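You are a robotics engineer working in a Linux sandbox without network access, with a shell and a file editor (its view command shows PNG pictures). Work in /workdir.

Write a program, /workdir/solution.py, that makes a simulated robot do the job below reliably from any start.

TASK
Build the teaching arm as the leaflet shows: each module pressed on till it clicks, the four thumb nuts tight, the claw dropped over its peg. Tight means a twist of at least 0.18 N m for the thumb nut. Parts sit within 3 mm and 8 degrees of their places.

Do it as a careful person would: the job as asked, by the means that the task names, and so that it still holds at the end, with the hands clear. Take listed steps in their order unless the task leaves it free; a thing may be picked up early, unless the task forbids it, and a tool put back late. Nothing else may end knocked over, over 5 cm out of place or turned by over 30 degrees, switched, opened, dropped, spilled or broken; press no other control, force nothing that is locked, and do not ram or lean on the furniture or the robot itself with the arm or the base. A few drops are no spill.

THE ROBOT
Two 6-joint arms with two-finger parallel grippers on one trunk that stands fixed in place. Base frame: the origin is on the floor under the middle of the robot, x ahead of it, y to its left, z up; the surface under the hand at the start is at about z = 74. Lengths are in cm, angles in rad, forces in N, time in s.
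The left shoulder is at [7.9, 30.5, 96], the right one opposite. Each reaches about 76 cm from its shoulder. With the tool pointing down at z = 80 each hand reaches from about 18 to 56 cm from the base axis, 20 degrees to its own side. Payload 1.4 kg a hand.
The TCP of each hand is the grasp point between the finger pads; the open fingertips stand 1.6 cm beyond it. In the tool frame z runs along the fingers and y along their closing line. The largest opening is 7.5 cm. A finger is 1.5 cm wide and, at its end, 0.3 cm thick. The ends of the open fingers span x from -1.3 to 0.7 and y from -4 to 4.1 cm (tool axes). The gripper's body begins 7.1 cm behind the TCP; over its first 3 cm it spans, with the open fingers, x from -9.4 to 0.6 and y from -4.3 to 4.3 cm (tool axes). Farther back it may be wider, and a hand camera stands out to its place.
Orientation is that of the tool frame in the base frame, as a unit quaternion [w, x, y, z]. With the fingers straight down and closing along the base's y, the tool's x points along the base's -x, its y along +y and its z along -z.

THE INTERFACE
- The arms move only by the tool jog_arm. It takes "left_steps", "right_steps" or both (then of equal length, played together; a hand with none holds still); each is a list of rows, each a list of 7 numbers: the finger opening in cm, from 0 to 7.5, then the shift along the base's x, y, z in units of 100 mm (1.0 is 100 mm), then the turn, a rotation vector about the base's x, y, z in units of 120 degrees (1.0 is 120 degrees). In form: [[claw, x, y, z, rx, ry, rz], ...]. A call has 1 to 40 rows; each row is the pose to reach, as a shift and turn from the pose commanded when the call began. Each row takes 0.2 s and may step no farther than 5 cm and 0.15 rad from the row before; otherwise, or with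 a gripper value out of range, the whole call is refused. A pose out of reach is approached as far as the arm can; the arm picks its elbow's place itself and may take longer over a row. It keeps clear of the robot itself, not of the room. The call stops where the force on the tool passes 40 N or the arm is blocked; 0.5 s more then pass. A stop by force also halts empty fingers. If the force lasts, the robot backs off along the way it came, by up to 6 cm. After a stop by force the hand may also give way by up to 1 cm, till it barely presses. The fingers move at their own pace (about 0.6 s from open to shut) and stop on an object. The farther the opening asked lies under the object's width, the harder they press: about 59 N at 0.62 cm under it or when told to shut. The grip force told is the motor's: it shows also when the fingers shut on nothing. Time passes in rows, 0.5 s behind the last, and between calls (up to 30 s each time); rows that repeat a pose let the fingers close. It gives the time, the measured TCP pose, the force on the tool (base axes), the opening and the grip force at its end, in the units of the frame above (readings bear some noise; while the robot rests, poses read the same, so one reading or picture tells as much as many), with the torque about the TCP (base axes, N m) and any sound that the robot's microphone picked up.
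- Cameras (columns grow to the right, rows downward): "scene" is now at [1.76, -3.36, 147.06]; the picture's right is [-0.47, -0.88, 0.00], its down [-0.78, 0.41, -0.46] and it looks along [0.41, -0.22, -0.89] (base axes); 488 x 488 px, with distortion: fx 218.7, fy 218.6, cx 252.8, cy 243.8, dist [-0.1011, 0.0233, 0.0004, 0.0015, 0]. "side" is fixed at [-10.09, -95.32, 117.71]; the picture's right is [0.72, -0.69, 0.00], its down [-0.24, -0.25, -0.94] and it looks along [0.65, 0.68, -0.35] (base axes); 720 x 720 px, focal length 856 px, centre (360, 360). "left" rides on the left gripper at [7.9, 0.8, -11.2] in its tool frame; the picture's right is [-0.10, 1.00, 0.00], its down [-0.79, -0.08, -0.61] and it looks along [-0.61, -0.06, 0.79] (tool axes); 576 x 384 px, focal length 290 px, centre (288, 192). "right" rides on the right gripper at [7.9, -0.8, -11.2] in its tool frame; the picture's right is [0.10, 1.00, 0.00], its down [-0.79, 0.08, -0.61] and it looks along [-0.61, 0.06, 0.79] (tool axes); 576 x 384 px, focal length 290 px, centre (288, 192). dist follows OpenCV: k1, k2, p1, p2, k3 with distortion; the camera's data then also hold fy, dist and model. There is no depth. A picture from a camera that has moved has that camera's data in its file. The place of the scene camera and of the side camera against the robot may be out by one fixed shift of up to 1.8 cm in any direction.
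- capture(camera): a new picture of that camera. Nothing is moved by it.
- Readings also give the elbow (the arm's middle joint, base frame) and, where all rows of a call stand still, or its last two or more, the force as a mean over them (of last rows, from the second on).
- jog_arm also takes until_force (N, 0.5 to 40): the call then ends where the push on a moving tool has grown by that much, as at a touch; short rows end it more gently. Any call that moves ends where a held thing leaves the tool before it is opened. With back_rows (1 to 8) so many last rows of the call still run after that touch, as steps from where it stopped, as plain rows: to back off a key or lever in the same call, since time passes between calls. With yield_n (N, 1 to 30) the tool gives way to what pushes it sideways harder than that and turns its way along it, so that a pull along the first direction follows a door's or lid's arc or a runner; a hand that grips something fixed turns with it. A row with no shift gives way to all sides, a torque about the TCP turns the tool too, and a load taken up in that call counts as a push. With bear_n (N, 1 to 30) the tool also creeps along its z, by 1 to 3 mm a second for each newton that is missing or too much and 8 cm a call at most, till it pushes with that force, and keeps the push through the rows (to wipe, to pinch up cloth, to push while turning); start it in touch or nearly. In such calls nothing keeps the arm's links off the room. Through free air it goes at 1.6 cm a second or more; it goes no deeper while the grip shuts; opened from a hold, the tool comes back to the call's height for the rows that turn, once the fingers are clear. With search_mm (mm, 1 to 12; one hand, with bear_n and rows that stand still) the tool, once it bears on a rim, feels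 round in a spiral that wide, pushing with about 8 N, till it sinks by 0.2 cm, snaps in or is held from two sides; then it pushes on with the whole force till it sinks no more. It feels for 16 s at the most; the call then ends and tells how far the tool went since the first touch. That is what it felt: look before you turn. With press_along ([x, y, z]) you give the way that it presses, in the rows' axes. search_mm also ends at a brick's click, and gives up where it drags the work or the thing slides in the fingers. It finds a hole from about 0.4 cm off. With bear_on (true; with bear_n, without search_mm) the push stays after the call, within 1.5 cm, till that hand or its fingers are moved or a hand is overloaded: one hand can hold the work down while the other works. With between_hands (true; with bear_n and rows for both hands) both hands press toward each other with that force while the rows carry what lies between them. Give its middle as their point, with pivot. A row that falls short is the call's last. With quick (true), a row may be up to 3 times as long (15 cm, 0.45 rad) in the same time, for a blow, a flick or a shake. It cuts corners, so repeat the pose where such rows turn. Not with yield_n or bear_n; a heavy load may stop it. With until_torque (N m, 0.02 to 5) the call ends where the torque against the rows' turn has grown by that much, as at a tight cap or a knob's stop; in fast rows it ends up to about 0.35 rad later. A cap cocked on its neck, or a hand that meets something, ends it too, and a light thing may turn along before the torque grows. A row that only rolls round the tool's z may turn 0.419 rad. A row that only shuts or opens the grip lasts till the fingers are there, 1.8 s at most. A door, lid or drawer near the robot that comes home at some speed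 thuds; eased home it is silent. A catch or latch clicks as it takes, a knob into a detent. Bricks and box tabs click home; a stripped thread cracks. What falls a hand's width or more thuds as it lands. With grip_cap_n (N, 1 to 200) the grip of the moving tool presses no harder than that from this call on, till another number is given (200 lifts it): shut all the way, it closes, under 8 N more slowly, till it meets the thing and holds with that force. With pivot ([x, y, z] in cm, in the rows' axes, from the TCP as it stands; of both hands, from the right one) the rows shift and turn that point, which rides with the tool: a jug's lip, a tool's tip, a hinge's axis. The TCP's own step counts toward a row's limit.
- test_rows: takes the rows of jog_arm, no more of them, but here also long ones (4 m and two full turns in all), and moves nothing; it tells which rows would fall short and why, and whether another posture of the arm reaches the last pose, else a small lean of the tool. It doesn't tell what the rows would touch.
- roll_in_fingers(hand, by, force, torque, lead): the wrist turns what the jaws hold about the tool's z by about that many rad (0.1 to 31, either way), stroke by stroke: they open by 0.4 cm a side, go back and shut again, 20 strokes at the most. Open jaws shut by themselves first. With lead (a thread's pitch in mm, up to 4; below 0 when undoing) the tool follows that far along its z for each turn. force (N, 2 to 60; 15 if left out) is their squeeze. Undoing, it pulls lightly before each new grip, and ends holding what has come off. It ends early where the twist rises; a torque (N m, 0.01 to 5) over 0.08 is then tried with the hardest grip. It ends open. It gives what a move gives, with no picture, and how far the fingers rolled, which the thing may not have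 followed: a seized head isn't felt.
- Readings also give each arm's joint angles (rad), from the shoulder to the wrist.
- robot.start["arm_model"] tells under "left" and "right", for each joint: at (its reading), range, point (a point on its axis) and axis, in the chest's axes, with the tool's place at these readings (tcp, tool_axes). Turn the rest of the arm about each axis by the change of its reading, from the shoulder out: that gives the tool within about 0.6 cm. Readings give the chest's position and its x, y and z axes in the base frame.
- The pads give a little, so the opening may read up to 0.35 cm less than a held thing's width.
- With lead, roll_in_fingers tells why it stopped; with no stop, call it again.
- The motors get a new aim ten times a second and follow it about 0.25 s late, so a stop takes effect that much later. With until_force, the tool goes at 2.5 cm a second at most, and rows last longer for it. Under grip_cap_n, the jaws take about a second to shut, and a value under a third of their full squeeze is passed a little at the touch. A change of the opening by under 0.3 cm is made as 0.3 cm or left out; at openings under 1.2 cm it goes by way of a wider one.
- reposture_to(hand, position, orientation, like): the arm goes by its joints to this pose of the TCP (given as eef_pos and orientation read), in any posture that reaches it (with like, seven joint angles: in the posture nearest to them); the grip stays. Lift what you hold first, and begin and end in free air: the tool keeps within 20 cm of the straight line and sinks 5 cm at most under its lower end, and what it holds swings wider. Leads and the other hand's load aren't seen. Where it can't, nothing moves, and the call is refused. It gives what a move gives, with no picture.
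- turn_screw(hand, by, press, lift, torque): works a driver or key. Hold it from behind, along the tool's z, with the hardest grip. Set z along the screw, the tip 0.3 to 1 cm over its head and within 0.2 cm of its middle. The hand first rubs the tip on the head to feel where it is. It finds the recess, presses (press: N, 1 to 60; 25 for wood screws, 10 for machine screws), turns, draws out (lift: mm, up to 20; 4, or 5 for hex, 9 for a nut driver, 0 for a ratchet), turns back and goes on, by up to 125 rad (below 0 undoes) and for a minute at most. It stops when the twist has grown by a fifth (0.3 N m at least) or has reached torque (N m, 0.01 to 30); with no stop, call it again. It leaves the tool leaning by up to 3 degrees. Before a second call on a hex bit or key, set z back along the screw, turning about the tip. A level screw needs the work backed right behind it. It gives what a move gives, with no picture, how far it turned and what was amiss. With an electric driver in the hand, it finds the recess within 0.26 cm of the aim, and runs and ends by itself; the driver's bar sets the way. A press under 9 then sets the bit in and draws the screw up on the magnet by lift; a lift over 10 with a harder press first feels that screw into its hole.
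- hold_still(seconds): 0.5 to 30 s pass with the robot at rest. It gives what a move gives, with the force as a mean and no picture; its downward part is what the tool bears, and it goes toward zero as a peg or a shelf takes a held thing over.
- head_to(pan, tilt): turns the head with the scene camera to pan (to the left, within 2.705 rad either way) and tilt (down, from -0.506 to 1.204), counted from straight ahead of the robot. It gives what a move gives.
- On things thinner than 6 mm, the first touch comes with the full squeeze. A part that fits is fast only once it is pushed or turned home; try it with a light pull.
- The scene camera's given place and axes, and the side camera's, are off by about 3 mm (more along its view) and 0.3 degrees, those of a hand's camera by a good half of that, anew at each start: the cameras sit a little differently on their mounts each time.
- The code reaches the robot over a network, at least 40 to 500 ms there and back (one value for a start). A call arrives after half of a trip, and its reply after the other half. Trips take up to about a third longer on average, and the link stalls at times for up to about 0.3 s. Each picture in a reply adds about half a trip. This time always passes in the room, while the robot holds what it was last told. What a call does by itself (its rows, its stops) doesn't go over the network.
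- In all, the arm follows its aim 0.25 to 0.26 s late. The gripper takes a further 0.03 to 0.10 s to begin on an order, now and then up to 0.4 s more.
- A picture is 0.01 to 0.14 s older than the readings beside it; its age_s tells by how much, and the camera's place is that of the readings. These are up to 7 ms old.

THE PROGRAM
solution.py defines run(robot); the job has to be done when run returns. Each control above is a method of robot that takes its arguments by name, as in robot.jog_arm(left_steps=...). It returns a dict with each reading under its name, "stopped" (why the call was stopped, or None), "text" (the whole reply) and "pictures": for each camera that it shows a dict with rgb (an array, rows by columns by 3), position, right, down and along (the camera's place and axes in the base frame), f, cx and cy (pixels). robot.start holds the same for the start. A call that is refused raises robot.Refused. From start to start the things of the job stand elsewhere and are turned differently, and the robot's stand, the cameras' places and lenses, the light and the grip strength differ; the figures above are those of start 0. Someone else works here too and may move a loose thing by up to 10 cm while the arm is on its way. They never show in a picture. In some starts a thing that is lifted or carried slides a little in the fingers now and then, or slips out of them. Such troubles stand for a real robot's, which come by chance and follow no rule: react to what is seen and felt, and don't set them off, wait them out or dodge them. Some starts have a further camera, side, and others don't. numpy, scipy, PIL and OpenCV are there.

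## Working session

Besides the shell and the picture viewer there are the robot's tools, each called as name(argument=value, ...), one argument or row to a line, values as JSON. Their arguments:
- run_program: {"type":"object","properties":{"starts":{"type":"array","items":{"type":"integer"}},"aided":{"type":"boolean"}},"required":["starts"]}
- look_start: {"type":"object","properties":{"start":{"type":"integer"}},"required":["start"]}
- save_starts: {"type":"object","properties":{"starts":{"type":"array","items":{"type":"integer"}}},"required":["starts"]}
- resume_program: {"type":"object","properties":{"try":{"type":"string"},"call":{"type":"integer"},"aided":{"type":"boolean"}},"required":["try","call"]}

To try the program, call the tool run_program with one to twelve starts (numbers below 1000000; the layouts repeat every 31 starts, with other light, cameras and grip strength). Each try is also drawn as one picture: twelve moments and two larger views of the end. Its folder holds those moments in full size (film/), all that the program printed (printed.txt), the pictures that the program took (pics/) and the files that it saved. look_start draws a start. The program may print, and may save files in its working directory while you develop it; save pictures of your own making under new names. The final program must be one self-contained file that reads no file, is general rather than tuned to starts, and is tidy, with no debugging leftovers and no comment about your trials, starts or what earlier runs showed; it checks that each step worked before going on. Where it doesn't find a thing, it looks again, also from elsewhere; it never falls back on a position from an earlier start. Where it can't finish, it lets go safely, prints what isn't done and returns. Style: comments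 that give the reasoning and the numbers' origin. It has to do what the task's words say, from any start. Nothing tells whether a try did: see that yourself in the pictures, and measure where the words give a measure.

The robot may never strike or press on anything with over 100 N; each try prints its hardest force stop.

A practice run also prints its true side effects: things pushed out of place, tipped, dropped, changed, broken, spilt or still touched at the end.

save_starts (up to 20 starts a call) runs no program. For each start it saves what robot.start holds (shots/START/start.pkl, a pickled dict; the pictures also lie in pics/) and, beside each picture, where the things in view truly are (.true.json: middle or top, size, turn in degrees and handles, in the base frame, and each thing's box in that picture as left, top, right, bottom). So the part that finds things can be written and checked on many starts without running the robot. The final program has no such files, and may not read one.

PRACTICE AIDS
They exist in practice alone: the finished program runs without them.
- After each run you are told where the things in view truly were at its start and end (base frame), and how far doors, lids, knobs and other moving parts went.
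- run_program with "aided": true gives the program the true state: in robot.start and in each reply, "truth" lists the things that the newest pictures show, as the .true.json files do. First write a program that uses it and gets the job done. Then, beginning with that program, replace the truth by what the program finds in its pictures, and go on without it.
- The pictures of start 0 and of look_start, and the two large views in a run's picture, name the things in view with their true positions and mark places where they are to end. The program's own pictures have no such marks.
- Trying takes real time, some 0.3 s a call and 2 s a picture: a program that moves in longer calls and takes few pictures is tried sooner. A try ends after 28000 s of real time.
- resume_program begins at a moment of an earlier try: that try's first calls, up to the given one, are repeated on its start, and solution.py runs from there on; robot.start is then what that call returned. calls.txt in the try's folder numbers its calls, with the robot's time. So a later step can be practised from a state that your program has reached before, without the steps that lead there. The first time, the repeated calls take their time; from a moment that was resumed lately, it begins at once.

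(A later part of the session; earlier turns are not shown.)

resume_program(
  try="014_start14",
  call=266,
)

```text
start 14: the program ran to its end; ended at 580 s after 81 calls; force stops 0; side effects: ta nut1 is still touched; picture: runs/015_start14/film.png
truly, at the start (base frame, cm): arm base middle [50.3, 4.4, 77.2], turned -84.0 degrees; battery pack middle [40.2, -18.0, 74.9], turned -83.0 degrees; spacer middle [44.0, 46.3, 76.7], turned -84.0 degrees; spacer middle [44.5, 41.3, 76.7], turned -84.0 degrees; spacer middle [45.0, 36.3, 76.7], turned -84.0 degrees; spacer middle [45.5, 31.3, 76.7], turned -84.0 degrees; deck plate middle [57.9, 26.0, 75.7], turned -73.0 degrees; claw middle [72.1, -28.1, 75.1], turned -73.0 degrees; control board middle [48.4, -21.3, 75.2], turned -95.0 degrees; radio module middle [54.7, -21.3, 75.0], turned -86.0 degrees; base servo middle [37.8, 13.1, 76.6], turned -90.0 degrees; thumb nut middle [38.4, 45.7, 75.4], turned -84.0 degrees; thumb nut middle [38.9, 40.7, 75.4], turned -84.0 degrees; thumb nut middle [39.4, 35.7, 75.4], turned -84.0 degrees; thumb nut middle [40.0, 30.8, 75.4], turned -84.0 degrees; turret disc middle [50.3, -12.7, 75.1], turned -50.0 degrees
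truly, at the end (base frame, cm): arm base middle [50.2, 4.5, 77.2], turned -84.0 degrees; battery pack middle [47.2, -2.7, 76.3], turned -84.0 degrees; spacer middle [46.6, 3.8, 77.3], turned -143.0 degrees; spacer middle [45.6, 12.7, 77.3], turned -114.0 degrees; spacer middle [53.8, 4.6, 77.3], turned -113.0 degrees; spacer middle [52.7, 13.5, 77.3], turned -98.0 degrees; deck plate middle [49.7, 8.7, 79.5], turned -83.0 degrees; claw middle [72.1, -28.1, 75.1], turned -73.0 degrees; control board middle [53.9, -1.9, 76.6], turned -83.0 degrees; radio module middle [54.1, -3.3, 78.1], turned -83.0 degrees; base servo middle [49.7, 8.7, 78.1], turned -83.0 degrees; thumb nut middle [38.5, 45.6, 75.4], turned -84.0 degrees; thumb nut middle [45.6, 12.8, 80.4], turned -141.0 degrees; thumb nut middle [39.5, 35.7, 75.4], turned -84.0 degrees; thumb nut middle [40.0, 30.7, 75.4], turned -84.0 degrees; turret disc middle [50.3, -12.7, 75.1], turned -50.0 degrees
```

```bash
cd /workdir; ls; ls src dev runs; wc -l src/*.py dev/*.py | tail -60; grep -v look runs/015_start14/log.txt | cut -c1-220 | head -100
```

```text
dev
pics
runs
shots
solution.py
src
start0
v
dev:
__pycache__
a.txt
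an2.py
an3.py
an4.py
arm.py
b.txt
ba0.py
ba1.py
ba2.py
brief.py
cam0_0.pkl
cam0_18.pkl
cam0_24.pkl
col.json
col.py
col0.json
col2.py
coldata.pkl
coldata2.pkl
comp.py
core.py
fr.py
kin.py
kk.py
lagan.py
leaf.py
lib.py
m_common.py
m_e1.py
m_e2.py
m_e3.py
m_e4.py
m_survey.py
mk.py
ovs.py
par.json
rec.py
shapes.py
showcalls.py
state.pkl
sv1.pkl
sv11.pkl
sv14.pkl
sv17.pkl
sv2.pkl
sv21.pkl
sv26.pkl
sv29.pkl
sv3.pkl
sv5.pkl
sv7.pkl
sv9.pkl
sv_sum.py
t1.py
t_plan.py
t_survey.py
tools.py
vis.py
vw.py

runs:
003_start0
004_start0
005_start18
005_start24
006_start24
007_start18
007_start24
008_start1
008_start11
008_start14
008_start17
008_start2
008_start21
008_start26
008_start29
008_start3
008_start5
008_start7
008_start9
009_start3
010_start3
011_start3
012_start14
012_start3
012_start5
012_start7
013_start5
014_start14
014_start3
014_start5
014_start7
015_start14

src:
a_geometry.py
b_shapes.py
c_vision.py
d_belief.py
e_arm.py
f_world.py
g_plan.py
   267 src/a_geometry.py
    56 src/b_shapes.py
   198 src/c_vision.py
   184 src/d_belief.py
   258 src/e_arm.py
   159 src/f_world.py
   211 src/g_plan.py
    11 dev/an2.py
    18 dev/an3.py
    11 dev/an4.py
    25 dev/arm.py
    51 dev/ba0.py
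    30 dev/ba1.py
    70 dev/ba2.py
    14 dev/brief.py
    28 dev/col.py
    23 dev/col2.py
    23 dev/comp.py
    96 dev/core.py
     8 dev/fr.py
    62 dev/kin.py
     9 dev/kk.py
    14 dev/lagan.py
     7 dev/leaf.py
  1388 dev/lib.py
    46 dev/m_common.py
    44 dev/m_e1.py
    33 dev/m_e2.py
    14 dev/m_e3.py
    27 dev/m_e4.py
    13 dev/m_survey.py
     7 dev/mk.py
     9 dev/ovs.py
    54 dev/rec.py
    59 dev/shapes.py
     7 dev/showcalls.py
     9 dev/sv_sum.py
    13 dev/t1.py
    10 dev/t_plan.py
    17 dev/t_survey.py
    29 dev/tools.py
   138 dev/vis.py
    12 dev/vw.py
  3762 total
[0 357s] ===== nut 3 left 105.0 10.0 5.0 4.0
[2 361s] hover err (0.19 -0.04 -4.47|-0.1 -0.3 -0.5)
[4 363s] err (0.13 0.14 -2.12|0.4 0.1 0.1)
[5 364s] err (-0.06 0.01 -0.07|0.2 0.1 0.3) [-0.9  0.4  1.8]
[6 366s] gap 2.38 50.6  [1.4 1.1 3.2]
[6 366s] in hand (-0.00 -0.04 0.00|-0.0 0.0 0.0)
[7 366s] seen (-0.11 -0.00 -0.02|0.0 -0.0 0.1)
[9 368s] lifted (-0.01 -0.00 -0.01|-0.0 -0.0 0.0) gap 2.38 sd (0.02 0.02 0.05|0.8 0.3 0.3)
[11 371s] hover (0.06 0.06 2.91|0.5 0.2 0.3) sd (0.04 0.04 0.05|0.7 0.5 0.2) F [-6.1  3.4 -0.4]
[13 372s] first (-0.21 0.18 1.18|0.2 0.4 0.3) sd (0.03 0.04 0.05|0.6 0.5 0.2) F [0.3 0.4 0.8]
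[15 375s] try (-0.18 0.13 0.64|0.4 0.3 -0.1) sd (0.03 0.04 0.05|0.6 0.5 0.2) F [ 2.3 -0.8 12.3]
[17 376s] first (0.16 -0.10 1.08|-0.3 0.1 -0.4) sd (0.03 0.04 0.05|0.6 0.5 0.2) F [-2.7  1.2 -1.1]
[19 378s] try (-0.01 -0.01 0.57|-0.3 0.0 -0.5) sd (0.03 0.04 0.05|0.6 0.5 0.2) F [ 2.5 -1.3 10.5]
[20 382s] first turn  None gap 2.44 17.5 F [-0.5 -0.3  6.3] tq [0.01 0.02 0.1 ] lag [ 0.17  0.36 -0.35  0.49  0.02  1.43]
[21 382s] turned (-0.02 0.05 0.52|-0.6 0.3 -59.8) sd (0.04 0.03 0.05|0.4 0.6 0.2) F [-0.5 -0.3  6.3]
[23 386s] stroke 0 (-0.02 0.04 0.52|-0.4 0.2 -59.8) sd (0.03 0.03 0.04|0.9 1.0 0.2) F [ 0.5 -0.9  0.5]
[24 391s]    turn  None gap 2.44 14.4 F [ 4.3 -3.2  1.6] tq [-0.03 -0.07  0.09] lag [ 0.18 -0.33  0.04  0.11  0.03  1.  ]
[26 396s] stroke 1 (-0.02 0.03 0.50|-0.0 0.2 -59.8) sd (0.03 0.03 0.05|1.1 1.1 0.2) F [-1.9 -0.8 -2. ]
[27 401s]    turn  None gap 2.44 15.2 F [-2.3 -0.1 -0.4] tq [ 0.   -0.07  0.08] lag [ 0.15 -0.36 -0.14  0.53  0.3   2.29]
[29 406s] stroke 2 (-0.01 0.02 0.48|0.3 0.1 -59.8) sd (0.03 0.04 0.05|1.1 1.2 0.2) F [-1.2  0.3 -1.2]
[30 410s]    turn  None gap 2.44 15.0 F [-7.6  2.8 -1.2] tq [-0.05 -0.14  0.09] lag [ 0.15 -0.25 -0.27  0.6   0.18  1.62]
[32 415s] stroke 3 (0.00 0.01 0.46|0.7 -0.1 -59.8) sd (0.03 0.04 0.05|1.1 1.2 0.2) F [-0.8  0.7 -1.8]
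[33 421s]    turn  None gap 2.44 15.2 F [-2.2  0.3  1.7] tq [0.04 0.03 0.05] lag [ 0.04 -0.08 -0.51  0.85 -0.    2.13]
[35 425s] stroke 4 (0.01 -0.00 0.44|0.7 -0.2 -59.7) sd (0.03 0.04 0.05|1.2 1.2 0.2) F [-2.5  0.8 -1.5]
[36 430s]    turn  None gap 2.44 13.9 F [-5.3  2.3 -0.6] tq [-0.02 -0.06  0.05] lag [ 0.1  -0.08 -0.38  0.67  0.25  2.05]
[38 434s] stroke 5 (0.01 -0.01 0.42|0.8 -0.2 -59.7) sd (0.03 0.04 0.05|1.2 1.2 0.2) F [-0.9  0.  -1.7]
[39 440s]    turn  None gap 2.44 14.6 F [-5.9  2.7 -0.2] tq [ 0.   -0.04  0.06] lag [ 0.13 -0.04 -0.4   0.69  0.25  2.09]
[41 444s] stroke 6 (0.02 -0.02 0.39|0.9 -0.3 -59.7) sd (0.03 0.04 0.06|1.2 1.2 0.2) F [-0.8 -0.5 -3. ]
[42 450s]    turn  None gap 2.46 13.6 F [-5.2  1.4  0.6] tq [ 0.   -0.07  0.1 ] lag [ 0.18 -0.15 -0.32  0.51  0.27  1.07]
[44 454s] stroke 7 (0.02 -0.02 0.37|0.9 -0.3 -59.7) sd (0.03 0.04 0.06|1.2 1.2 0.2) F [-0.6  0.  -2. ]
[45 460s]    turn  None gap 2.44 14.2 F [-5.3  1.9  0.5] tq [ 0.03 -0.05  0.08] lag [ 0.16  0.01 -0.57  0.88  0.43  2.26]
[47 464s] stroke 8 (0.02 -0.03 0.34|0.9 -0.4 -59.7) sd (0.03 0.04 0.06|1.2 1.2 0.2) F [-1.1 -1.  -3.1]
[48 470s]    turn  None gap 2.44 14.4 F [ 3.1 -1.9  2.3] tq [ 0.01 -0.13  0.03] lag [-0.06 -0.21 -0.12  0.44  0.14  2.27]
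[50 474s] stroke 9 (0.03 -0.03 0.32|0.7 -0.4 -59.7) sd (0.03 0.04 0.06|1.2 1.2 0.2) F [ 3.1 -1.7 -1.3]
[51 481s]    turn  None gap 2.46 14.5 F [-7.8  2.4  0.4] tq [ 0.02 -0.16  0.05] lag [ 0.17 -0.27 -0.32  0.66  0.36  1.6 ]
[53 485s] stroke 10 (0.04 -0.04 0.30|0.7 -0.6 -59.7) sd (0.03 0.04 0.06|1.2 1.2 0.2) F [-0.9 -0.2 -1.5]
[54 490s]    turn  None gap 2.46 13.8 F [-3.7  0.9 -0.6] tq [ 0.02 -0.19  0.09] lag [ 0.04 -0.22 -0.31  0.56  0.27  1.1 ]
[56 494s] stroke 11 (0.04 -0.05 0.26|0.7 -0.8 -59.7) sd (0.03 0.04 0.06|1.2 1.2 0.2) F [-1.8  0.6 -0.6]
[57 500s]    turn  None gap 2.44 14.2 F [-7.2  3.4 -0.1] tq [ 0.03 -0.16  0.06] lag [ 0.13  0.01 -0.37  0.55  0.37  1.62]
[59 504s] stroke 12 (0.04 -0.05 0.24|0.8 -0.9 -59.7) sd (0.03 0.04 0.06|1.2 1.2 0.2) F [-0.6 -0.3 -1.7]
[60 510s]    turn  None gap 2.44 13.6 F [-4.   1.7 -0.3] tq [ 0.07 -0.03  0.09] lag [ 0.06  0.   -0.55  0.83  0.27  2.2 ]
[62 515s] stroke 13 (0.04 -0.06 0.21|0.7 -0.7 -59.7) sd (0.03 0.04 0.06|1.2 1.2 0.2) F [-0.9  0.4 -1.7]
[63 522s]    turn  None gap 2.44 14.7 F [-6.1  2.8  0.6] tq [ 0.03 -0.15  0.06] lag [ 0.07 -0.33 -0.06  0.37  0.36  1.64]
[65 526s] stroke 14 (0.04 -0.06 0.18|0.7 -0.7 -59.7) sd (0.03 0.04 0.06|1.2 1.2 0.2) F [-1.3 -0.5 -0.9]
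[66 532s]    turn  None gap 2.44 14.5 F [-0.3 -0.3  0.3] tq [ 0.07 -0.05  0.08] lag [ 0.03 -0.19 -0.4   0.66  0.27  2.25]
[68 536s] stroke 15 (0.04 -0.06 0.14|0.6 -0.7 -59.7) sd (0.03 0.04 0.06|1.2 1.2 0.2) F [-0.4  0.1 -2.4]
[69 542s]    turn  None gap 2.44 14.3 F [-2.   0.8  1.3] tq [ 0.06 -0.04  0.09] lag [ 0.05 -0.08 -0.47  0.78  0.27  2.07]
[71 546s] stroke 16 (0.04 -0.06 0.11|0.5 -0.7 -59.7) sd (0.03 0.04 0.06|1.2 1.2 0.2) F [-0.8  0.8 -1.6]
[72 553s]    turn  None gap 2.44 15.1 F [-8.5  2.1 -0.9] tq [ 0.02 -0.19  0.05] lag [ 0.12 -0.07 -0.41  0.73  0.39  2.17]
[74 557s] stroke 17 (0.04 -0.06 0.08|0.6 -0.6 -59.7) sd (0.03 0.04 0.06|1.2 1.2 0.2) F [-2.1  0.6 -1.1]
[75 564s]    turn  None gap 2.48 16.6 F [-0.1 -1.5  0.8] tq [ 0.03 -0.05  0.13] lag [ 0.13 -0.25 -0.13  0.93 -0.02  2.84]
[77 568s] stroke 18 (0.04 -0.06 0.06|0.6 -0.7 -59.7) sd (0.03 0.04 0.06|1.2 1.2 0.2) F [-1.9 -0.1 -0.4]
[78 574s]    turn  None gap 2.48 19.0 F [ 2.4 -1.7  1.1] tq [ 0.01 -0.08  0.16] lag [ 0.19 -0.21 -0.    0.7   0.12  3.05]
[80 578s] stroke 19 (0.03 -0.05 0.06|0.3 -0.8 -59.7) sd (0.03 0.04 0.06|1.1 1.2 0.2) F [ 0.2 -1.  -2.2]
[81 580s]    turn stopped in row 6 (left hand): the torque grew by the amount asked; the commanded pose is now the measured one stopped in row 6 (left hand): the torque grew by the amount asked; the commanded pose is now
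[81 580s] real 556 cpu 13
```

```bash
cd /workdir; cat src/a_geometry.py src/b_shapes.py; cat dev/par.json; cat dev/col.json
```

```text
import collections
import itertools

import cv2
import numpy as np
from scipy.spatial import ConvexHull

DEG = np.pi / 180
UP = np.array([0., 0., 1.])
TABLE_Z = 74.0


# ---------------------------------------------------------------- geometry

def unit(v):
    return v / (np.linalg.norm(v, axis=-1, keepdims=True) + 1e-12)


def cross_matrix(v):
    return np.array([[0, -v[2], v[1]], [v[2], 0, -v[0]], [-v[1], v[0], 0]])


def turn(vector):
    return cv2.Rodrigues(np.array(vector, float))[0]


def turn_of(rotation):
    return cv2.Rodrigues(np.ascontiguousarray(rotation, float))[0].ravel()


def about(axis, angle):
    """Rotations about one coordinate axis, for an angle or an array of them."""
    i, j = (axis + 1) % 3, (axis + 2) % 3
    R = np.zeros(np.shape(angle) + (3, 3))
    R[..., axis, axis] = 1
    R[..., i, i] = R[..., j, j] = np.cos(angle)
    R[..., j, i] = np.sin(angle)
    R[..., i, j] = -np.sin(angle)
    return R


def pose(place=(0, 0, 0), R=None, yaw=0.):
    """A 4 x 4 pose; places and rotations may be stacked."""
    R = about(2, yaw) if R is None else R
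    T = np.zeros(np.broadcast_shapes(np.shape(place)[:-1], R.shape[:-2]) + (4, 4))
    T[..., :3, :3], T[..., :3, 3], T[..., 3, 3] = R, place, 1
    return T


def inv(T):
    return np.linalg.inv(T)


def move(T, points):
    return np.asarray(points, float) @ T[:3, :3].T + T[:3, 3]


def move_each(poses, points):
    return points @ poses[:, :3, :3].transpose(0, 2, 1) + poses[:, None, :3, 3]


def nudged(T, step):
    """T shifted by step[:3] and turned about its own origin by step[3:] (outer axes)."""
    return pose(T[:3, 3] + step[:3], turn(step[3:]) @ T[:3, :3])


def step_between(A, B):
    return np.r_[B[:3, 3] - A[:3, 3], turn_of(B[:3, :3] @ A[:3, :3].T)]


def raised(T, height):
    return pose(UP * height) @ T


def yaw_of(T):
    return np.arctan2(T[1, 0], T[0, 0])


def lean_of(T):
    return np.arccos(np.clip(T[2, 2], -1, 1))


def nearest_rotation(M):
    U, _, V = np.linalg.svd(M)
    return U @ V


# ---------------------------------------------------------------- solids

(ANY, TABLE, BLACK, SLATE, GREY, WHITE, ORANGE, GOLD, GREEN, RED, BLUE, ALU, STEEL,
 FINGER) = range(14)
CUBE = np.array(list(itertools.product((-1., 1.), repeat=3)))
SIDES = (-1, 1)


def span(middle, length):
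    return middle - length / 2, middle + length / 2


def box(colour, x, y, z, yaw=0.):
    """Each extent is a (from, to) pair, or a length that is centred on the origin."""
    ends = np.array([span(0, e) if np.isscalar(e) else e for e in (x, y, z)], float)
    return ends.mean(1), (ends[:, 1] - ends[:, 0]) / 2, about(2, yaw), False, colour


def rod(colour, diameter, x, y, z):
    """A cylinder along the axis whose extent is a (from, to) pair."""
    axis = [np.isscalar(e) for e in (x, y, z)].index(False)
    start, end = (x, y, z)[axis]
    half = np.array([diameter, diameter, abs(end - start)]) / 2
    middle = np.array([np.mean(e) for e in (x, y, z)])
    return middle, half, np.roll(np.eye(3), axis + 1, 0), True, colour


class Shape:
    """A union of coloured boxes and cylinders."""

    def __init__(self, solids):
        self.solids = solids
        self.centre, self.half, self.axes, self.round, self.colour = map(np.array, zip(*solids))
        corners = CUBE * self.half[:, None] @ self.axes.transpose(0, 2, 1) + self.centre[:, None]
        self.low, self.high = corners.min((0, 1)), corners.max((0, 1))
        self.middle = (self.low + self.high) / 2
        self.radius = np.linalg.norm(self.high - self.low) / 2
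        self._skin = None

    def placed(self, T):
        return [(move(T, c), h, T[:3, :3] @ R, *rest) for c, h, R, *rest in self.solids]

    def distance(self, points):
        """Signed distance of the points from the surface."""
        local = (points - self.centre[:, None]) @ self.axes
        radial = np.linalg.norm(local[self.round, :, :2], axis=2)
        local[self.round, :, 0] = radial
        local[self.round, :, 1] = 0
        beyond = np.abs(local) - self.half[:, None]
        return (np.linalg.norm(np.maximum(beyond, 0), axis=2) + np.minimum(beyond.max(2), 0)).min(0)

    def cast(self, eye, rays):
        """Ray parameter, colour and normal at the first hit of each ray."""
        o = np.einsum('mji,mj->mi', self.axes, eye - self.centre)[:, :, None].astype('f4')
        d = (self.axes.transpose(0, 2, 1) @ rays.T).astype('f4') + 1e-9
        half = self.half[:, :, None].astype('f4')
        middle, width = -o / d, np.abs(half / d)
        near, far = middle - width, middle + width
        r = self.round
        if r.any():
            a = d[r, 0] ** 2 + d[r, 1] ** 2
            b = -(o[r, 0] * d[r, 0] + o[r, 1] * d[r, 1]) / a
            c = (half[r, 0] ** 2 - (o[r, 0] + b * d[r, 0]) ** 2 - (o[r, 1] + b * d[r, 1]) ** 2) / a
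            root = np.sign(c) * np.sqrt(np.abs(c))
            near[r, 0] = near[r, 1] = b - root
            far[r, 0] = far[r, 1] = b + root
        t = near.max(1)
        t[(t > far.min(1)) | (t < 0)] = np.inf
        solid, ray = t.argmin(0), np.arange(len(rays))
        t, face = t[solid, ray], near[solid, :, ray].argmax(1)
        normal = np.zeros((len(rays), 3))
        normal[ray, face] = -np.sign(d[solid, face, ray])
        wall = r[solid] & (face < 2) & np.isfinite(t)
        s = solid[wall]
        normal[wall, :2] = unit(o[s, :2, 0] + t[wall, None] * d[s, :2, ray[wall]])
        return t, self.colour[solid], np.einsum('nij,nj->ni', self.axes[solid], normal)

    def outline(self, eye, spacing):
        """Points and directions along the edges and rims that face the eye."""
        points, directions, owners = [], [], []
        for k, (centre, half, axes, is_round, _) in enumerate(self.solids):
            e = axes.T @ (eye - centre)
            found, lines = [], []
            if is_round:
                count = max(8, int(2 * np.pi * half[0] / spacing))
                ring = about(2, np.arange(count) * 2 * np.pi / count)
                for end in SIDES:
                    seen = (end * e[2] > half[2]) | (ring[:, :, 0] @ e > half[0])
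                    if half[2] > .03 or end * e[2] > 0:
                        found.append((ring[seen, :, 0] + end * UP, ring[seen, :, 1]))
                off_axis = np.hypot(e[0], e[1])
                if off_axis > 1.05 * half[0]:
                    for side in SIDES:
                        angle = np.arctan2(e[1], e[0]) + side * np.arccos(half[0] / off_axis)
                        lines.append((2, about(2, angle)[:, 0]))
            else:
                for axis, a, b in itertools.product(range(3), SIDES, SIDES):
                    i, j = (axis + 1) % 3, (axis + 2) % 3
                    doubled = (half[i] < .03 and a * e[i] < 0) or (half[j] < .03 and b * e[j] < 0)
                    if (a * e[i] > half[i] or b * e[j] > half[j]) and not doubled:
                        lines.append((axis, np.roll([0., a, b], axis)))
            for axis, through in lines:
                count = int(2 * half[axis] / spacing + .5)
                along = np.tile(np.eye(3)[axis], (count, 1))
                found.append((through + along * (2 * np.arange(count)[:, None] + 1 - count)
                              / max(count, 1), along))
            for spots, along in found:
                points.append(centre + spots * half @ axes.T)
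                directions.append(along @ axes.T)
                owners += [k] * len(spots)
        self.owners = np.array(owners)
        return np.vstack(points), np.vstack(directions)

    def skin(self):
        """Points on the outer surface: places, normals, colours and the area of each."""
        if self._skin is None:
            spacing = .16 * self.radius ** .85
            patches = []
            for centre, half, axes, is_round, colour in self.solids:
                ticks = [np.linspace(-1, 1, n) * (h - .08) if n > 1 else np.zeros(1)
                         for h, n in zip(half, (2 * half / spacing + 1).astype(int))]
                faces = []
                for axis, side in itertools.product([2] if is_round else range(3), SIDES):
                    grid = [[side * half[i]] if i == axis else ticks[i] for i in range(3)]
                    spots = np.array(list(itertools.product(*grid)))
                    area = 4 * half.prod() / half[axis] / len(spots)
                    if is_round:
                        spots = spots[np.hypot(spots[:, 0], spots[:, 1]) < half[0]]
                    faces.append((spots, side * np.eye(3)[axis], area))
                count = max(6, 3 * len(ticks[0])) if is_round else 0
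                for out in about(2, np.arange(count) * 2 * np.pi / max(count, 1))[:, :, 0]:
                    faces.append((out * half[0] + np.outer(ticks[2], UP), out,
                                  4 * np.pi * half[0] * half[2] / count / len(ticks[2])))
                for spots, normal, area in faces:
                    patches += [(centre + axes @ s, axes @ normal, colour, area) for s in spots]
            places, normals, colours, areas = map(np.array, zip(*patches))
            outer = self.distance(places + .05 * normals) > .03
            self._skin = places[outer], normals[outer], colours[outer], areas[outer]
        return self._skin


class Wedge:
    """A stretch of a finger: the convex hull of two rectangular sections."""

    def __init__(self, first, second):
        self.ends = np.array([first, second], float)
        corners = self.ends.reshape(-1, 3)
        self.planes = np.unique(ConvexHull(corners).equations.round(6), axis=0)
        self.middle = corners.mean(0)
        self.radius = np.linalg.norm(corners - self.middle, axis=1).max()

    def cast(self, eye, rays):
        slope = rays @ self.planes[:, :3].T + 1e-12
        t = -(self.planes[:, :3] @ eye + self.planes[:, 3]) / slope
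        near = np.where(slope < 0, t, -np.inf)
        face, far = near.argmax(1), np.where(slope > 0, t, np.inf).min(1)
        t = near.max(1)
        t[(t > far) | (t < 0)] = np.inf
        return t, np.full(len(rays), FINGER), self.planes[face, :3]


def cast(items, rays, table):
    """Depth, colour, normal and item index that each ray meets (all in camera axes)."""
    depth = (table[:3, 2] @ table[:3, 3]) / (rays @ table[:3, 2] + 1e-12)
    depth[depth < 0] = np.inf
    colour = np.where(depth < 200, TABLE, ANY)
    normal = np.tile(table[:3, 2], (len(rays), 1))
    item = np.full(len(rays), -1)
    heading = unit(rays)
    for k, (shape, T) in enumerate(items):
        middle = move(T, shape.middle)
        along = heading @ middle
        near = (middle @ middle - along ** 2 < shape.radius ** 2) & (along > -shape.radius)
        if near.any():
            i = np.flatnonzero(near)
            t, c, n = shape.cast(-T[:3, 3] @ T[:3, :3], rays[i] @ T[:3, :3])
            hit = np.isfinite(t) & (t < depth[i] + 1e-3)
            i = i[hit]
            depth[i], colour[i], normal[i], item[i] = t[hit], c[hit], n[hit] @ T[:3, :3].T, k
    return depth, colour, normal, item


# ---------------------------------------------------------------- the kit's shapes
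import json
PAR = json.load(open('/workdir/dev/par.json'))


class NS:
    def __init__(self, d):
        self.__dict__.update(d)


def seat(x, y, length, width, w, z):
    return ([box(WHITE, span(x, length), span(y + s * (width - w) / 2, w), z) for s in SIDES]
            + [box(WHITE, span(x + s * (length - w) / 2, w), span(y, width), z) for s in SIDES])


def build(name, par=None):
    p = NS(par or PAR[name]); S = SIDES
    if name == 'base':
        o = [box(SLATE, p.lx, p.ly, (p.z - p.th, p.z))]
        for x in (p.sx0, p.sx1):
            for s in S: o += [rod(STEEL, p.sd, x, s * p.sy, (p.z, p.tz)), rod(ALU, p.sd, x, s * p.sy, (p.tz, p.sz))]
        o += seat(p.vx, 0, p.vlx, p.vly, p.fw, (p.z, p.fz)) + seat(p.bx, p.by, p.blx, p.bly, p.fw, (p.z, p.fz)) + seat(p.cx, p.cy, p.clx, p.cly, p.fw, (p.z, p.fz))
        o += [rod(BLACK, p.ud, a * p.ux, b * p.uy, (0, .15)) for a in S for b in S]
    if name == 'battery': o = [box(BLUE, p.lx, p.ly, (0, p.z))]
    if name == 'board': o = [box(BLACK, p.lx, p.ly, (0, p.z)), box(GREEN, p.gx, p.gy, (p.z, p.gz)), box(WHITE, span(p.hx, p.hlx), p.hly, (p.gz, p.hz)), box(GOLD, span(p.hx, p.plx), p.ply, (p.hz, p.pz)), box(BLACK, span(p.chx, p.chl), span(p.chy, p.chl), (p.gz, p.chz)), box(WHITE, span(p.wx, p.wlx), span(p.wy, p.wly), (p.gz, p.wz))]
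    if name == 'radio': o = [box(RED, p.lx, p.ly, (0, p.z)), box(ALU, p.mx, p.my, (p.z, p.z + .04))]
    if name == 'servo': o = [box(BLACK, p.lx, p.ly, (0, p.b0)), box(STEEL, p.lx, p.ly, (p.b0, p.b1)), box(BLACK, p.lx, p.ly, (p.b1, p.z)), rod(WHITE, p.cd, 0, 0, (p.z, p.cz)), box(GOLD, p.px, p.py, (p.cz, p.pz))]
    if name == 'spacer': o = [rod(ALU, p.d, 0, 0, (0, p.z)), rod(BLACK, p.hd, 0, 0, (-.01, p.z + .01))]
    if name == 'nut': o = [rod(GOLD, p.d, 0, 0, (0, p.z)), rod(ANY, p.hd, 0, 0, (-.01, p.z + .01))]
    if name == 'deck':
        o = [box(ORANGE, p.lx - .1, p.wy, (0, p.z))] + [box(ORANGE, span(s * (p.lx - p.ew) / 2, p.ew), p.ly, (0, p.z)) for s in S]
        o += [rod(ANY, p.hd, a * p.hx, b * p.hy, (p.z - .01, p.z + .01)) for a in S for b in S] + [rod(ANY, p.cd, 0, 0, (p.z - .01, p.z + .01))]
    if name in ('stand', 'tray'): o = [box(WHITE, p.lx, p.ly, (0, p.z))]
    if name == 'disc': o = [rod(WHITE, p.d, 0, 0, (0, p.z)), box(GREY, p.px, p.py, (p.z, p.pz))]
    if name == 'shoulder': o = [box(ORANGE, p.ox, p.oy, (0, p.oz)), box(BLACK, p.lx, p.ly, (p.oz, p.z)), box(GREY, p.px, p.py, (p.z, p.pz)), rod(WHITE, p.hd, 0, (-p.ly / 2 - p.ht, p.ly / 2 + p.ht), p.hz)]
    if name == 'elbow': o = [box(BLACK, p.lx, p.ly, (0, p.z)), box(GREY, p.px, p.py, (p.z, p.pz)), rod(WHITE, p.hd, 0, (-p.ly / 2 - p.ht, p.ly / 2 + p.ht), p.hz)]
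    if name == 'upper':
        o = [box(ORANGE, p.lx, span(s * (p.ly - p.t) / 2, p.t), (0, p.z)) for s in S] + [box(SLATE, p.ix, p.ly - 2 * p.t, (0, p.b)), box(GREY, p.ix, p.ly - 2 * p.t, (p.t0, p.z)), box(GREY, p.px, p.py, (p.z, p.pz))]
        o += [rod(ANY, p.hd, 0, span(s * (p.ly - p.t) / 2, p.t + .02), z) for s in S for z in (p.h0, p.h1)]
    if name == 'forearm':
        o = [box(ORANGE, (p.x0, p.x1), p.ly, (0, p.z))] + [box(ORANGE, (p.x1, p.x2), span(s * (p.ly - p.t) / 2, p.t), (0, p.z)) for s in S] + [box(ORANGE, (p.x1, p.x3), p.fy, (0, p.fz)), box(GREY, p.px, p.py, (p.z, p.pz)), box(GREY, span(p.qx, p.qlx), p.qly, (p.fz, p.qz))]
    if name == 'head': o = [box(WHITE, p.lx, p.ly, (0, p.z)), rod(BLACK, p.hd, (p.lx / 2, p.lx / 2 + p.ht), 0, p.hz)]
    if name == 'claw':
        o = [box(BLACK, p.lx, p.ly, (0, p.z))] + [rod(WHITE, p.gd, p.gx, s * p.gy, (p.z, p.gz)) for s in S]
        for s in S:
            for (x0, y0), (x1, y1) in (((p.ax, p.ay), (p.bx, p.by)), ((p.bx, p.by), (p.cx, p.cy))):
                o.append(box(GREY, span((x0 + x1) / 2, np.hypot(x1 - x0, y1 - y0)), span(s * (y0 + y1) / 2, p.t), (p.z0, p.z1), s * np.arctan2(y1 - y0, x1 - x0)))
    if name == 'leaflet':
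        sheet = Shape([box(WHITE, (0, p.h), p.w, (-p.t, 0)), box(ANY, (p.m, p.h - p.m), p.w - 2 * p.m, (0, .02))])
        o = sheet.placed(pose((0, 0, p.z), about(1, -p.a))) + [box(WHITE, (0.5, p.fx), p.fy, (0, .2))]
    return Shape(o)


SHAPES = {name: build(name) for name in PAR}
{"base": {"lx": 21.763756425982727, "ly": 12.998564881405228, "z": 1.3847565493870104, "th": 0.613913407506845, "sx0": -8.70134681655288, "sx1": 0.2940481399647604, "sy": 3.5973462478066773, "sd": 0.5578383630839895, "sz": 6.377361940308913, "tz": 5.596767322504801, "vx": -4.2125964077667435, "vlx": 4.651026954657235, "vly": 2.6671666439488018, "fw": 0.2883249887748796, "fz": 1.8738609493224145, "bx": 6.788311368432419, "by": -3.790780056573499, "blx": 6.2870130892409515, "bly": 3.6910893762438115, "cx": 6.788456530080891, "cy": 3.017396968561507, "clx": 6.266918007137804, "cly": 4.6664474482489995, "ux": 9.48243357137854, "uy": 5.084780315906296, "ud": 3.1669665637715596}, "battery": {"lx": 5.5189411164819235, "ly": 2.931634371593075, "z": 1.780910641876308}, "board": {"lx": 5.481211059887385, "ly": 3.9070750939152035, "z": 1.3469654694261748, "gz": 1.4429692053847805, "gx": 5.284561544850192, "gy": 3.699966150324314, "hx": 1.3899936571876577, "hlx": 1.3758406317102958, "hly": 2.373958973133451, "hz": 1.7068307906927813, "plx": 0.43169047637958097, "ply": 1.5450815965445113, "pz": 2.336820490333595, "chx": -1.276605215053638, "chy": -0.08315614990932793, "chl": 1.3566323701908212, "chz": 1.5608140716755312, "wx": -1.308605959013767, "wy": 1.400873547004168, "wlx": 2.2029405375250333, "wly": 0.5942191776227942, "wz": 1.6200955344978794}, "radio": {"lx": 1.3459621203790717, "ly": 2.3401082985244885, "z": 1.9289544210314906, "mx": 0.8266029289062, "my": 1.6570847819066974}, "servo": {"lx": 3.9167936727838732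, "ly": 1.9261145022301427, "z": 3.5040528100544153, "b0": 1.1129726643153393, "b1": 2.2893518827854487, "cd": 1.4816061995995244, "cz": 4.4224027143062115, "px": 0.9701120837597934, "py": 0.549015939402447, "pz": 5.22315855295605}, "spacer": {"d": 1.3942496765404768, "z": 3.7688563354284086, "hd": 0.6252336030869177}, "nut": {"d": 2.584636176716596, "z": 1.2349998807560856, "hd": 0.600662273985721}, "deck": {"lx": 11.183319241106537, "ly": 9.367779097861218, "z": 0.5426148959240921, "ew": 2.1755466317831726, "wy": 5.195143947464931, "hx": 4.50105972235735, "hy": 3.599660307811932, "hd": 0.6754525786149082, "cd": 1.5891647768128152}, "stand": {"lx": 10.347777541640347, "ly": 7.889151207061777, "z": 0.33585313295667}, "tray": {"lx": 19.97970598731179, "ly": 9.949568898423196, "z": 0.6993999160574293}, "disc": {"d": 5.17525165524647, "z": 1.2681582816568775, "px": 1.335119847896459, "py": 0.7906507244624265, "pz": 2.158600569189736}, "shoulder": {"lx": 4.15096232026368, "ly": 2.3410249842732176, "z": 3.3470674569789285, "oz": 0.7864599358873863, "ox": 4.196048387847681, "oy": 2.400479429150848, "hd": 2.009240872054835, "hz": 2.0794330075630367, "ht": 0.2280307379598817, "px": 1.3588144613617792, "py": 0.8296815269057987, "pz": 4.2388252740312025}, "upper": {"lx": 2.959386716779611, "ly": 2.9647913380091615, "t": 0.30164520523852095, "z": 5.754659977901804, "ix": 2.738884109395692, "b": 1.3532696900480723, "t0": 4.982693106626547, "px": 1.33826126558276, "py": 0.8422581409222836, "pz": 6.631966900053144, "hd": 1.0493247667316135, "h0": 2.2830929564946745, "h1": 3.9862862169089435}, "elbow": {"lx": 3.1499392219660933, "ly": 1.9361028833843512, "z": 2.6610808560098467, "hd": 1.5003516385947648, "hz": 1.6780723844152245, "ht": 0.21936242032527495, "px": 1.3599486978601523, "py":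 0.8297968298502265, "pz": 3.5387890901628545}, "forearm": {"x0": -1.380616250325721, "x1": 1.380323187225016, "ly": 2.379715547960999, "z": 1.737237323386489, "x2": 5.770419859856463, "t": 0.2785973551013794, "fz": 0.4525653028037128, "fy": 1.9289572741156222, "x3": 8.935586793991906, "px": 1.3232415482921431, "py": 0.809548150895805, "pz": 2.629299805296559, "qx": 7.493734881324024, "qlx": 1.3561820295370308, "qly": 0.8128187582277069, "qz": 1.3426127596328077}, "head": {"lx": 2.1817776464920544, "ly": 2.5731011544208147, "z": 2.3531080782299667, "hd": 1.2493484305646085, "hz": 1.5749103901786194, "ht": 0.4822049622934568}, "claw": {"lx": 2.9534266930285247, "ly": 3.312106687932998, "z": 1.9708068500734122, "gx": 0.4939260116013774, "gy": 0.8009220194197119, "gd": 1.3884868362628047, "gz": 2.194452107649224, "ax": 1.3937232698801731, "ay": 1.3058926536277458, "bx": 3.652846559031525, "by": 2.2819208167046856, "cx": 6.002409411814406, "cy": 1.413454138119001, "t": 0.5865493450852145, "z0": 0.021188837444813015, "z1": 1.1326142743443004}, "leaflet": {"h": 30.0, "w": 41.5, "t": 0.4, "m": 0.8, "z": 0.3, "a": 1.08, "fx": 16.0, "fy": 42.0}}{"mu": [[0.0, 0.0, 0.0], [-0.003208961570635438, 0.0026382675860077143, -0.06092118099331856], [0.12070493400096893, -0.0643552839756012, -1.1612095832824707], [0.15301333367824554, -0.08937607705593109, -0.49283283948898315], [0.141174778342247, -0.07985438406467438, -0.5623584389686584], [0.18584513664245605, -0.17481443285942078, 0.23985213041305542], [0.7554253339767456, -0.6559511423110962, -0.2767210006713867], [0.34956109523773193, -0.8978636860847473, -0.32888054847717285], [-0.35689231753349304, -0.561273992061615, -0.5696563720703125], [1.1744294166564941, -0.022716639563441277, -0.8818995356559753], [-0.2488144338130951, 0.3916889727115631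, -0.5037172436714172], [0.16681380569934845, -0.13921038806438446, 0.04822899401187897], [0.06548818945884705, -0.020794715732336044, -0.5053942203521729], [0.16375581920146942, -0.11947652697563171, -0.7831973433494568]], "cov": [[[0.25, 0.0, 0.0], [0.0, 0.25, 0.0], [0.0, 0.0, 0.6400000000000001]], [[0.0006802254790331315, -3.176307506725541e-05, 0.00044303188774417595], [-3.176307506725541e-05, 0.0006251099293804935, -0.0005055885645486721], [0.00044303188774417595, -0.0005055885645486721, 0.033081117415926516]], [[0.002969335691895835, -0.0018570143290809517, 0.005826160593932243], [-0.0018570143290809517, 0.0030407392831163344, -0.006466067549810363], [0.005826160593932243, -0.006466067549810363, 0.07203258338284144]], [[0.0006735213965806368, -5.7525164196683365e-05, -0.0001227672941028643], [-5.7525164196683365e-05, 0.0007241433947411433, 4.4808884184764334e-05], [-0.0001227672941028643, 4.4808884184764334e-05, 0.02792285997924502]], [[0.0010932326614041881, -0.0003988167920893658, 0.0022368567437961264], [-0.0003988167920893658, 0.0011339033484331314, -0.0031546860933206957], [0.0022368567437961264, -0.0031546860933206957, 0.0789792815302629]], [[0.0007922689189392163, -8.906191534181658e-05, -0.0004936629466301748], [-8.906191534181658e-05, 0.0006668361153897963, -0.0003096561176524865], [-0.0004936629466301748, -0.0003096561176524865, 0.038922892329786934]], [[0.019972892357584444, -0.012023451245351313, -0.013220884912776943], [-0.012023451245351313, 0.025605126280149455, 0.007750177923056476], [-0.013220884912776943, 0.007750177923056476, 0.08290542963417667]], [[0.007586945490223442, -0.0012478045752574805, -0.0031217277785503352], [-0.0012478045752574805, 0.01449963626784077, 0.005291195066421366], [-0.0031217277785503352, 0.005291195066421366, 0.0836973279834734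]], [[0.0800546153821625, -0.006638305594920248, 0.030613174907773148], [-0.006638305594920248, 0.01071568496818109, -0.004139472975941317], [0.030613174907773148, -0.004139472975941317, 0.06379001471100124]], [[0.018783712595333905, -0.00016928934465995608, -0.0035893075766879213], [-0.00016928934465995608, 0.00792335940431995, -0.0011062152514002787], [-0.0035893075766879213, -0.0011062152514002787, 0.07676696150004042]], [[0.01927629169026604, -0.007752037559278538, 0.019740066729118745], [-0.007752037559278538, 0.012102098176006333, -0.013223821836290112], [0.019740066729118745, -0.013223821836290112, 0.11902060575812004]], [[0.0013117118188801242, -0.0008762672585119408, 0.0010224481075481525], [-0.0008762672585119408, 0.0016919723094050915, -0.0016706330929376954], [0.0010224481075481525, -0.0016706330929376954, 0.038211625654237996]], [[0.004547659073487412, -0.0029061880951663116, -0.00376151656609482], [-0.0029061880951663116, 0.0029232276240075583, 0.002602840684948464], [-0.00376151656609482, 0.002602840684948464, 0.05386298176960308]], [[0.0009620738287904496, -0.000304366136986934, 0.0015676015274411635], [-0.000304366136986934, 0.0010709066462010798, -0.0018439861527375537], [0.0015676015274411635, -0.0018439861527375537, 0.04616244456402792]]]}
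```

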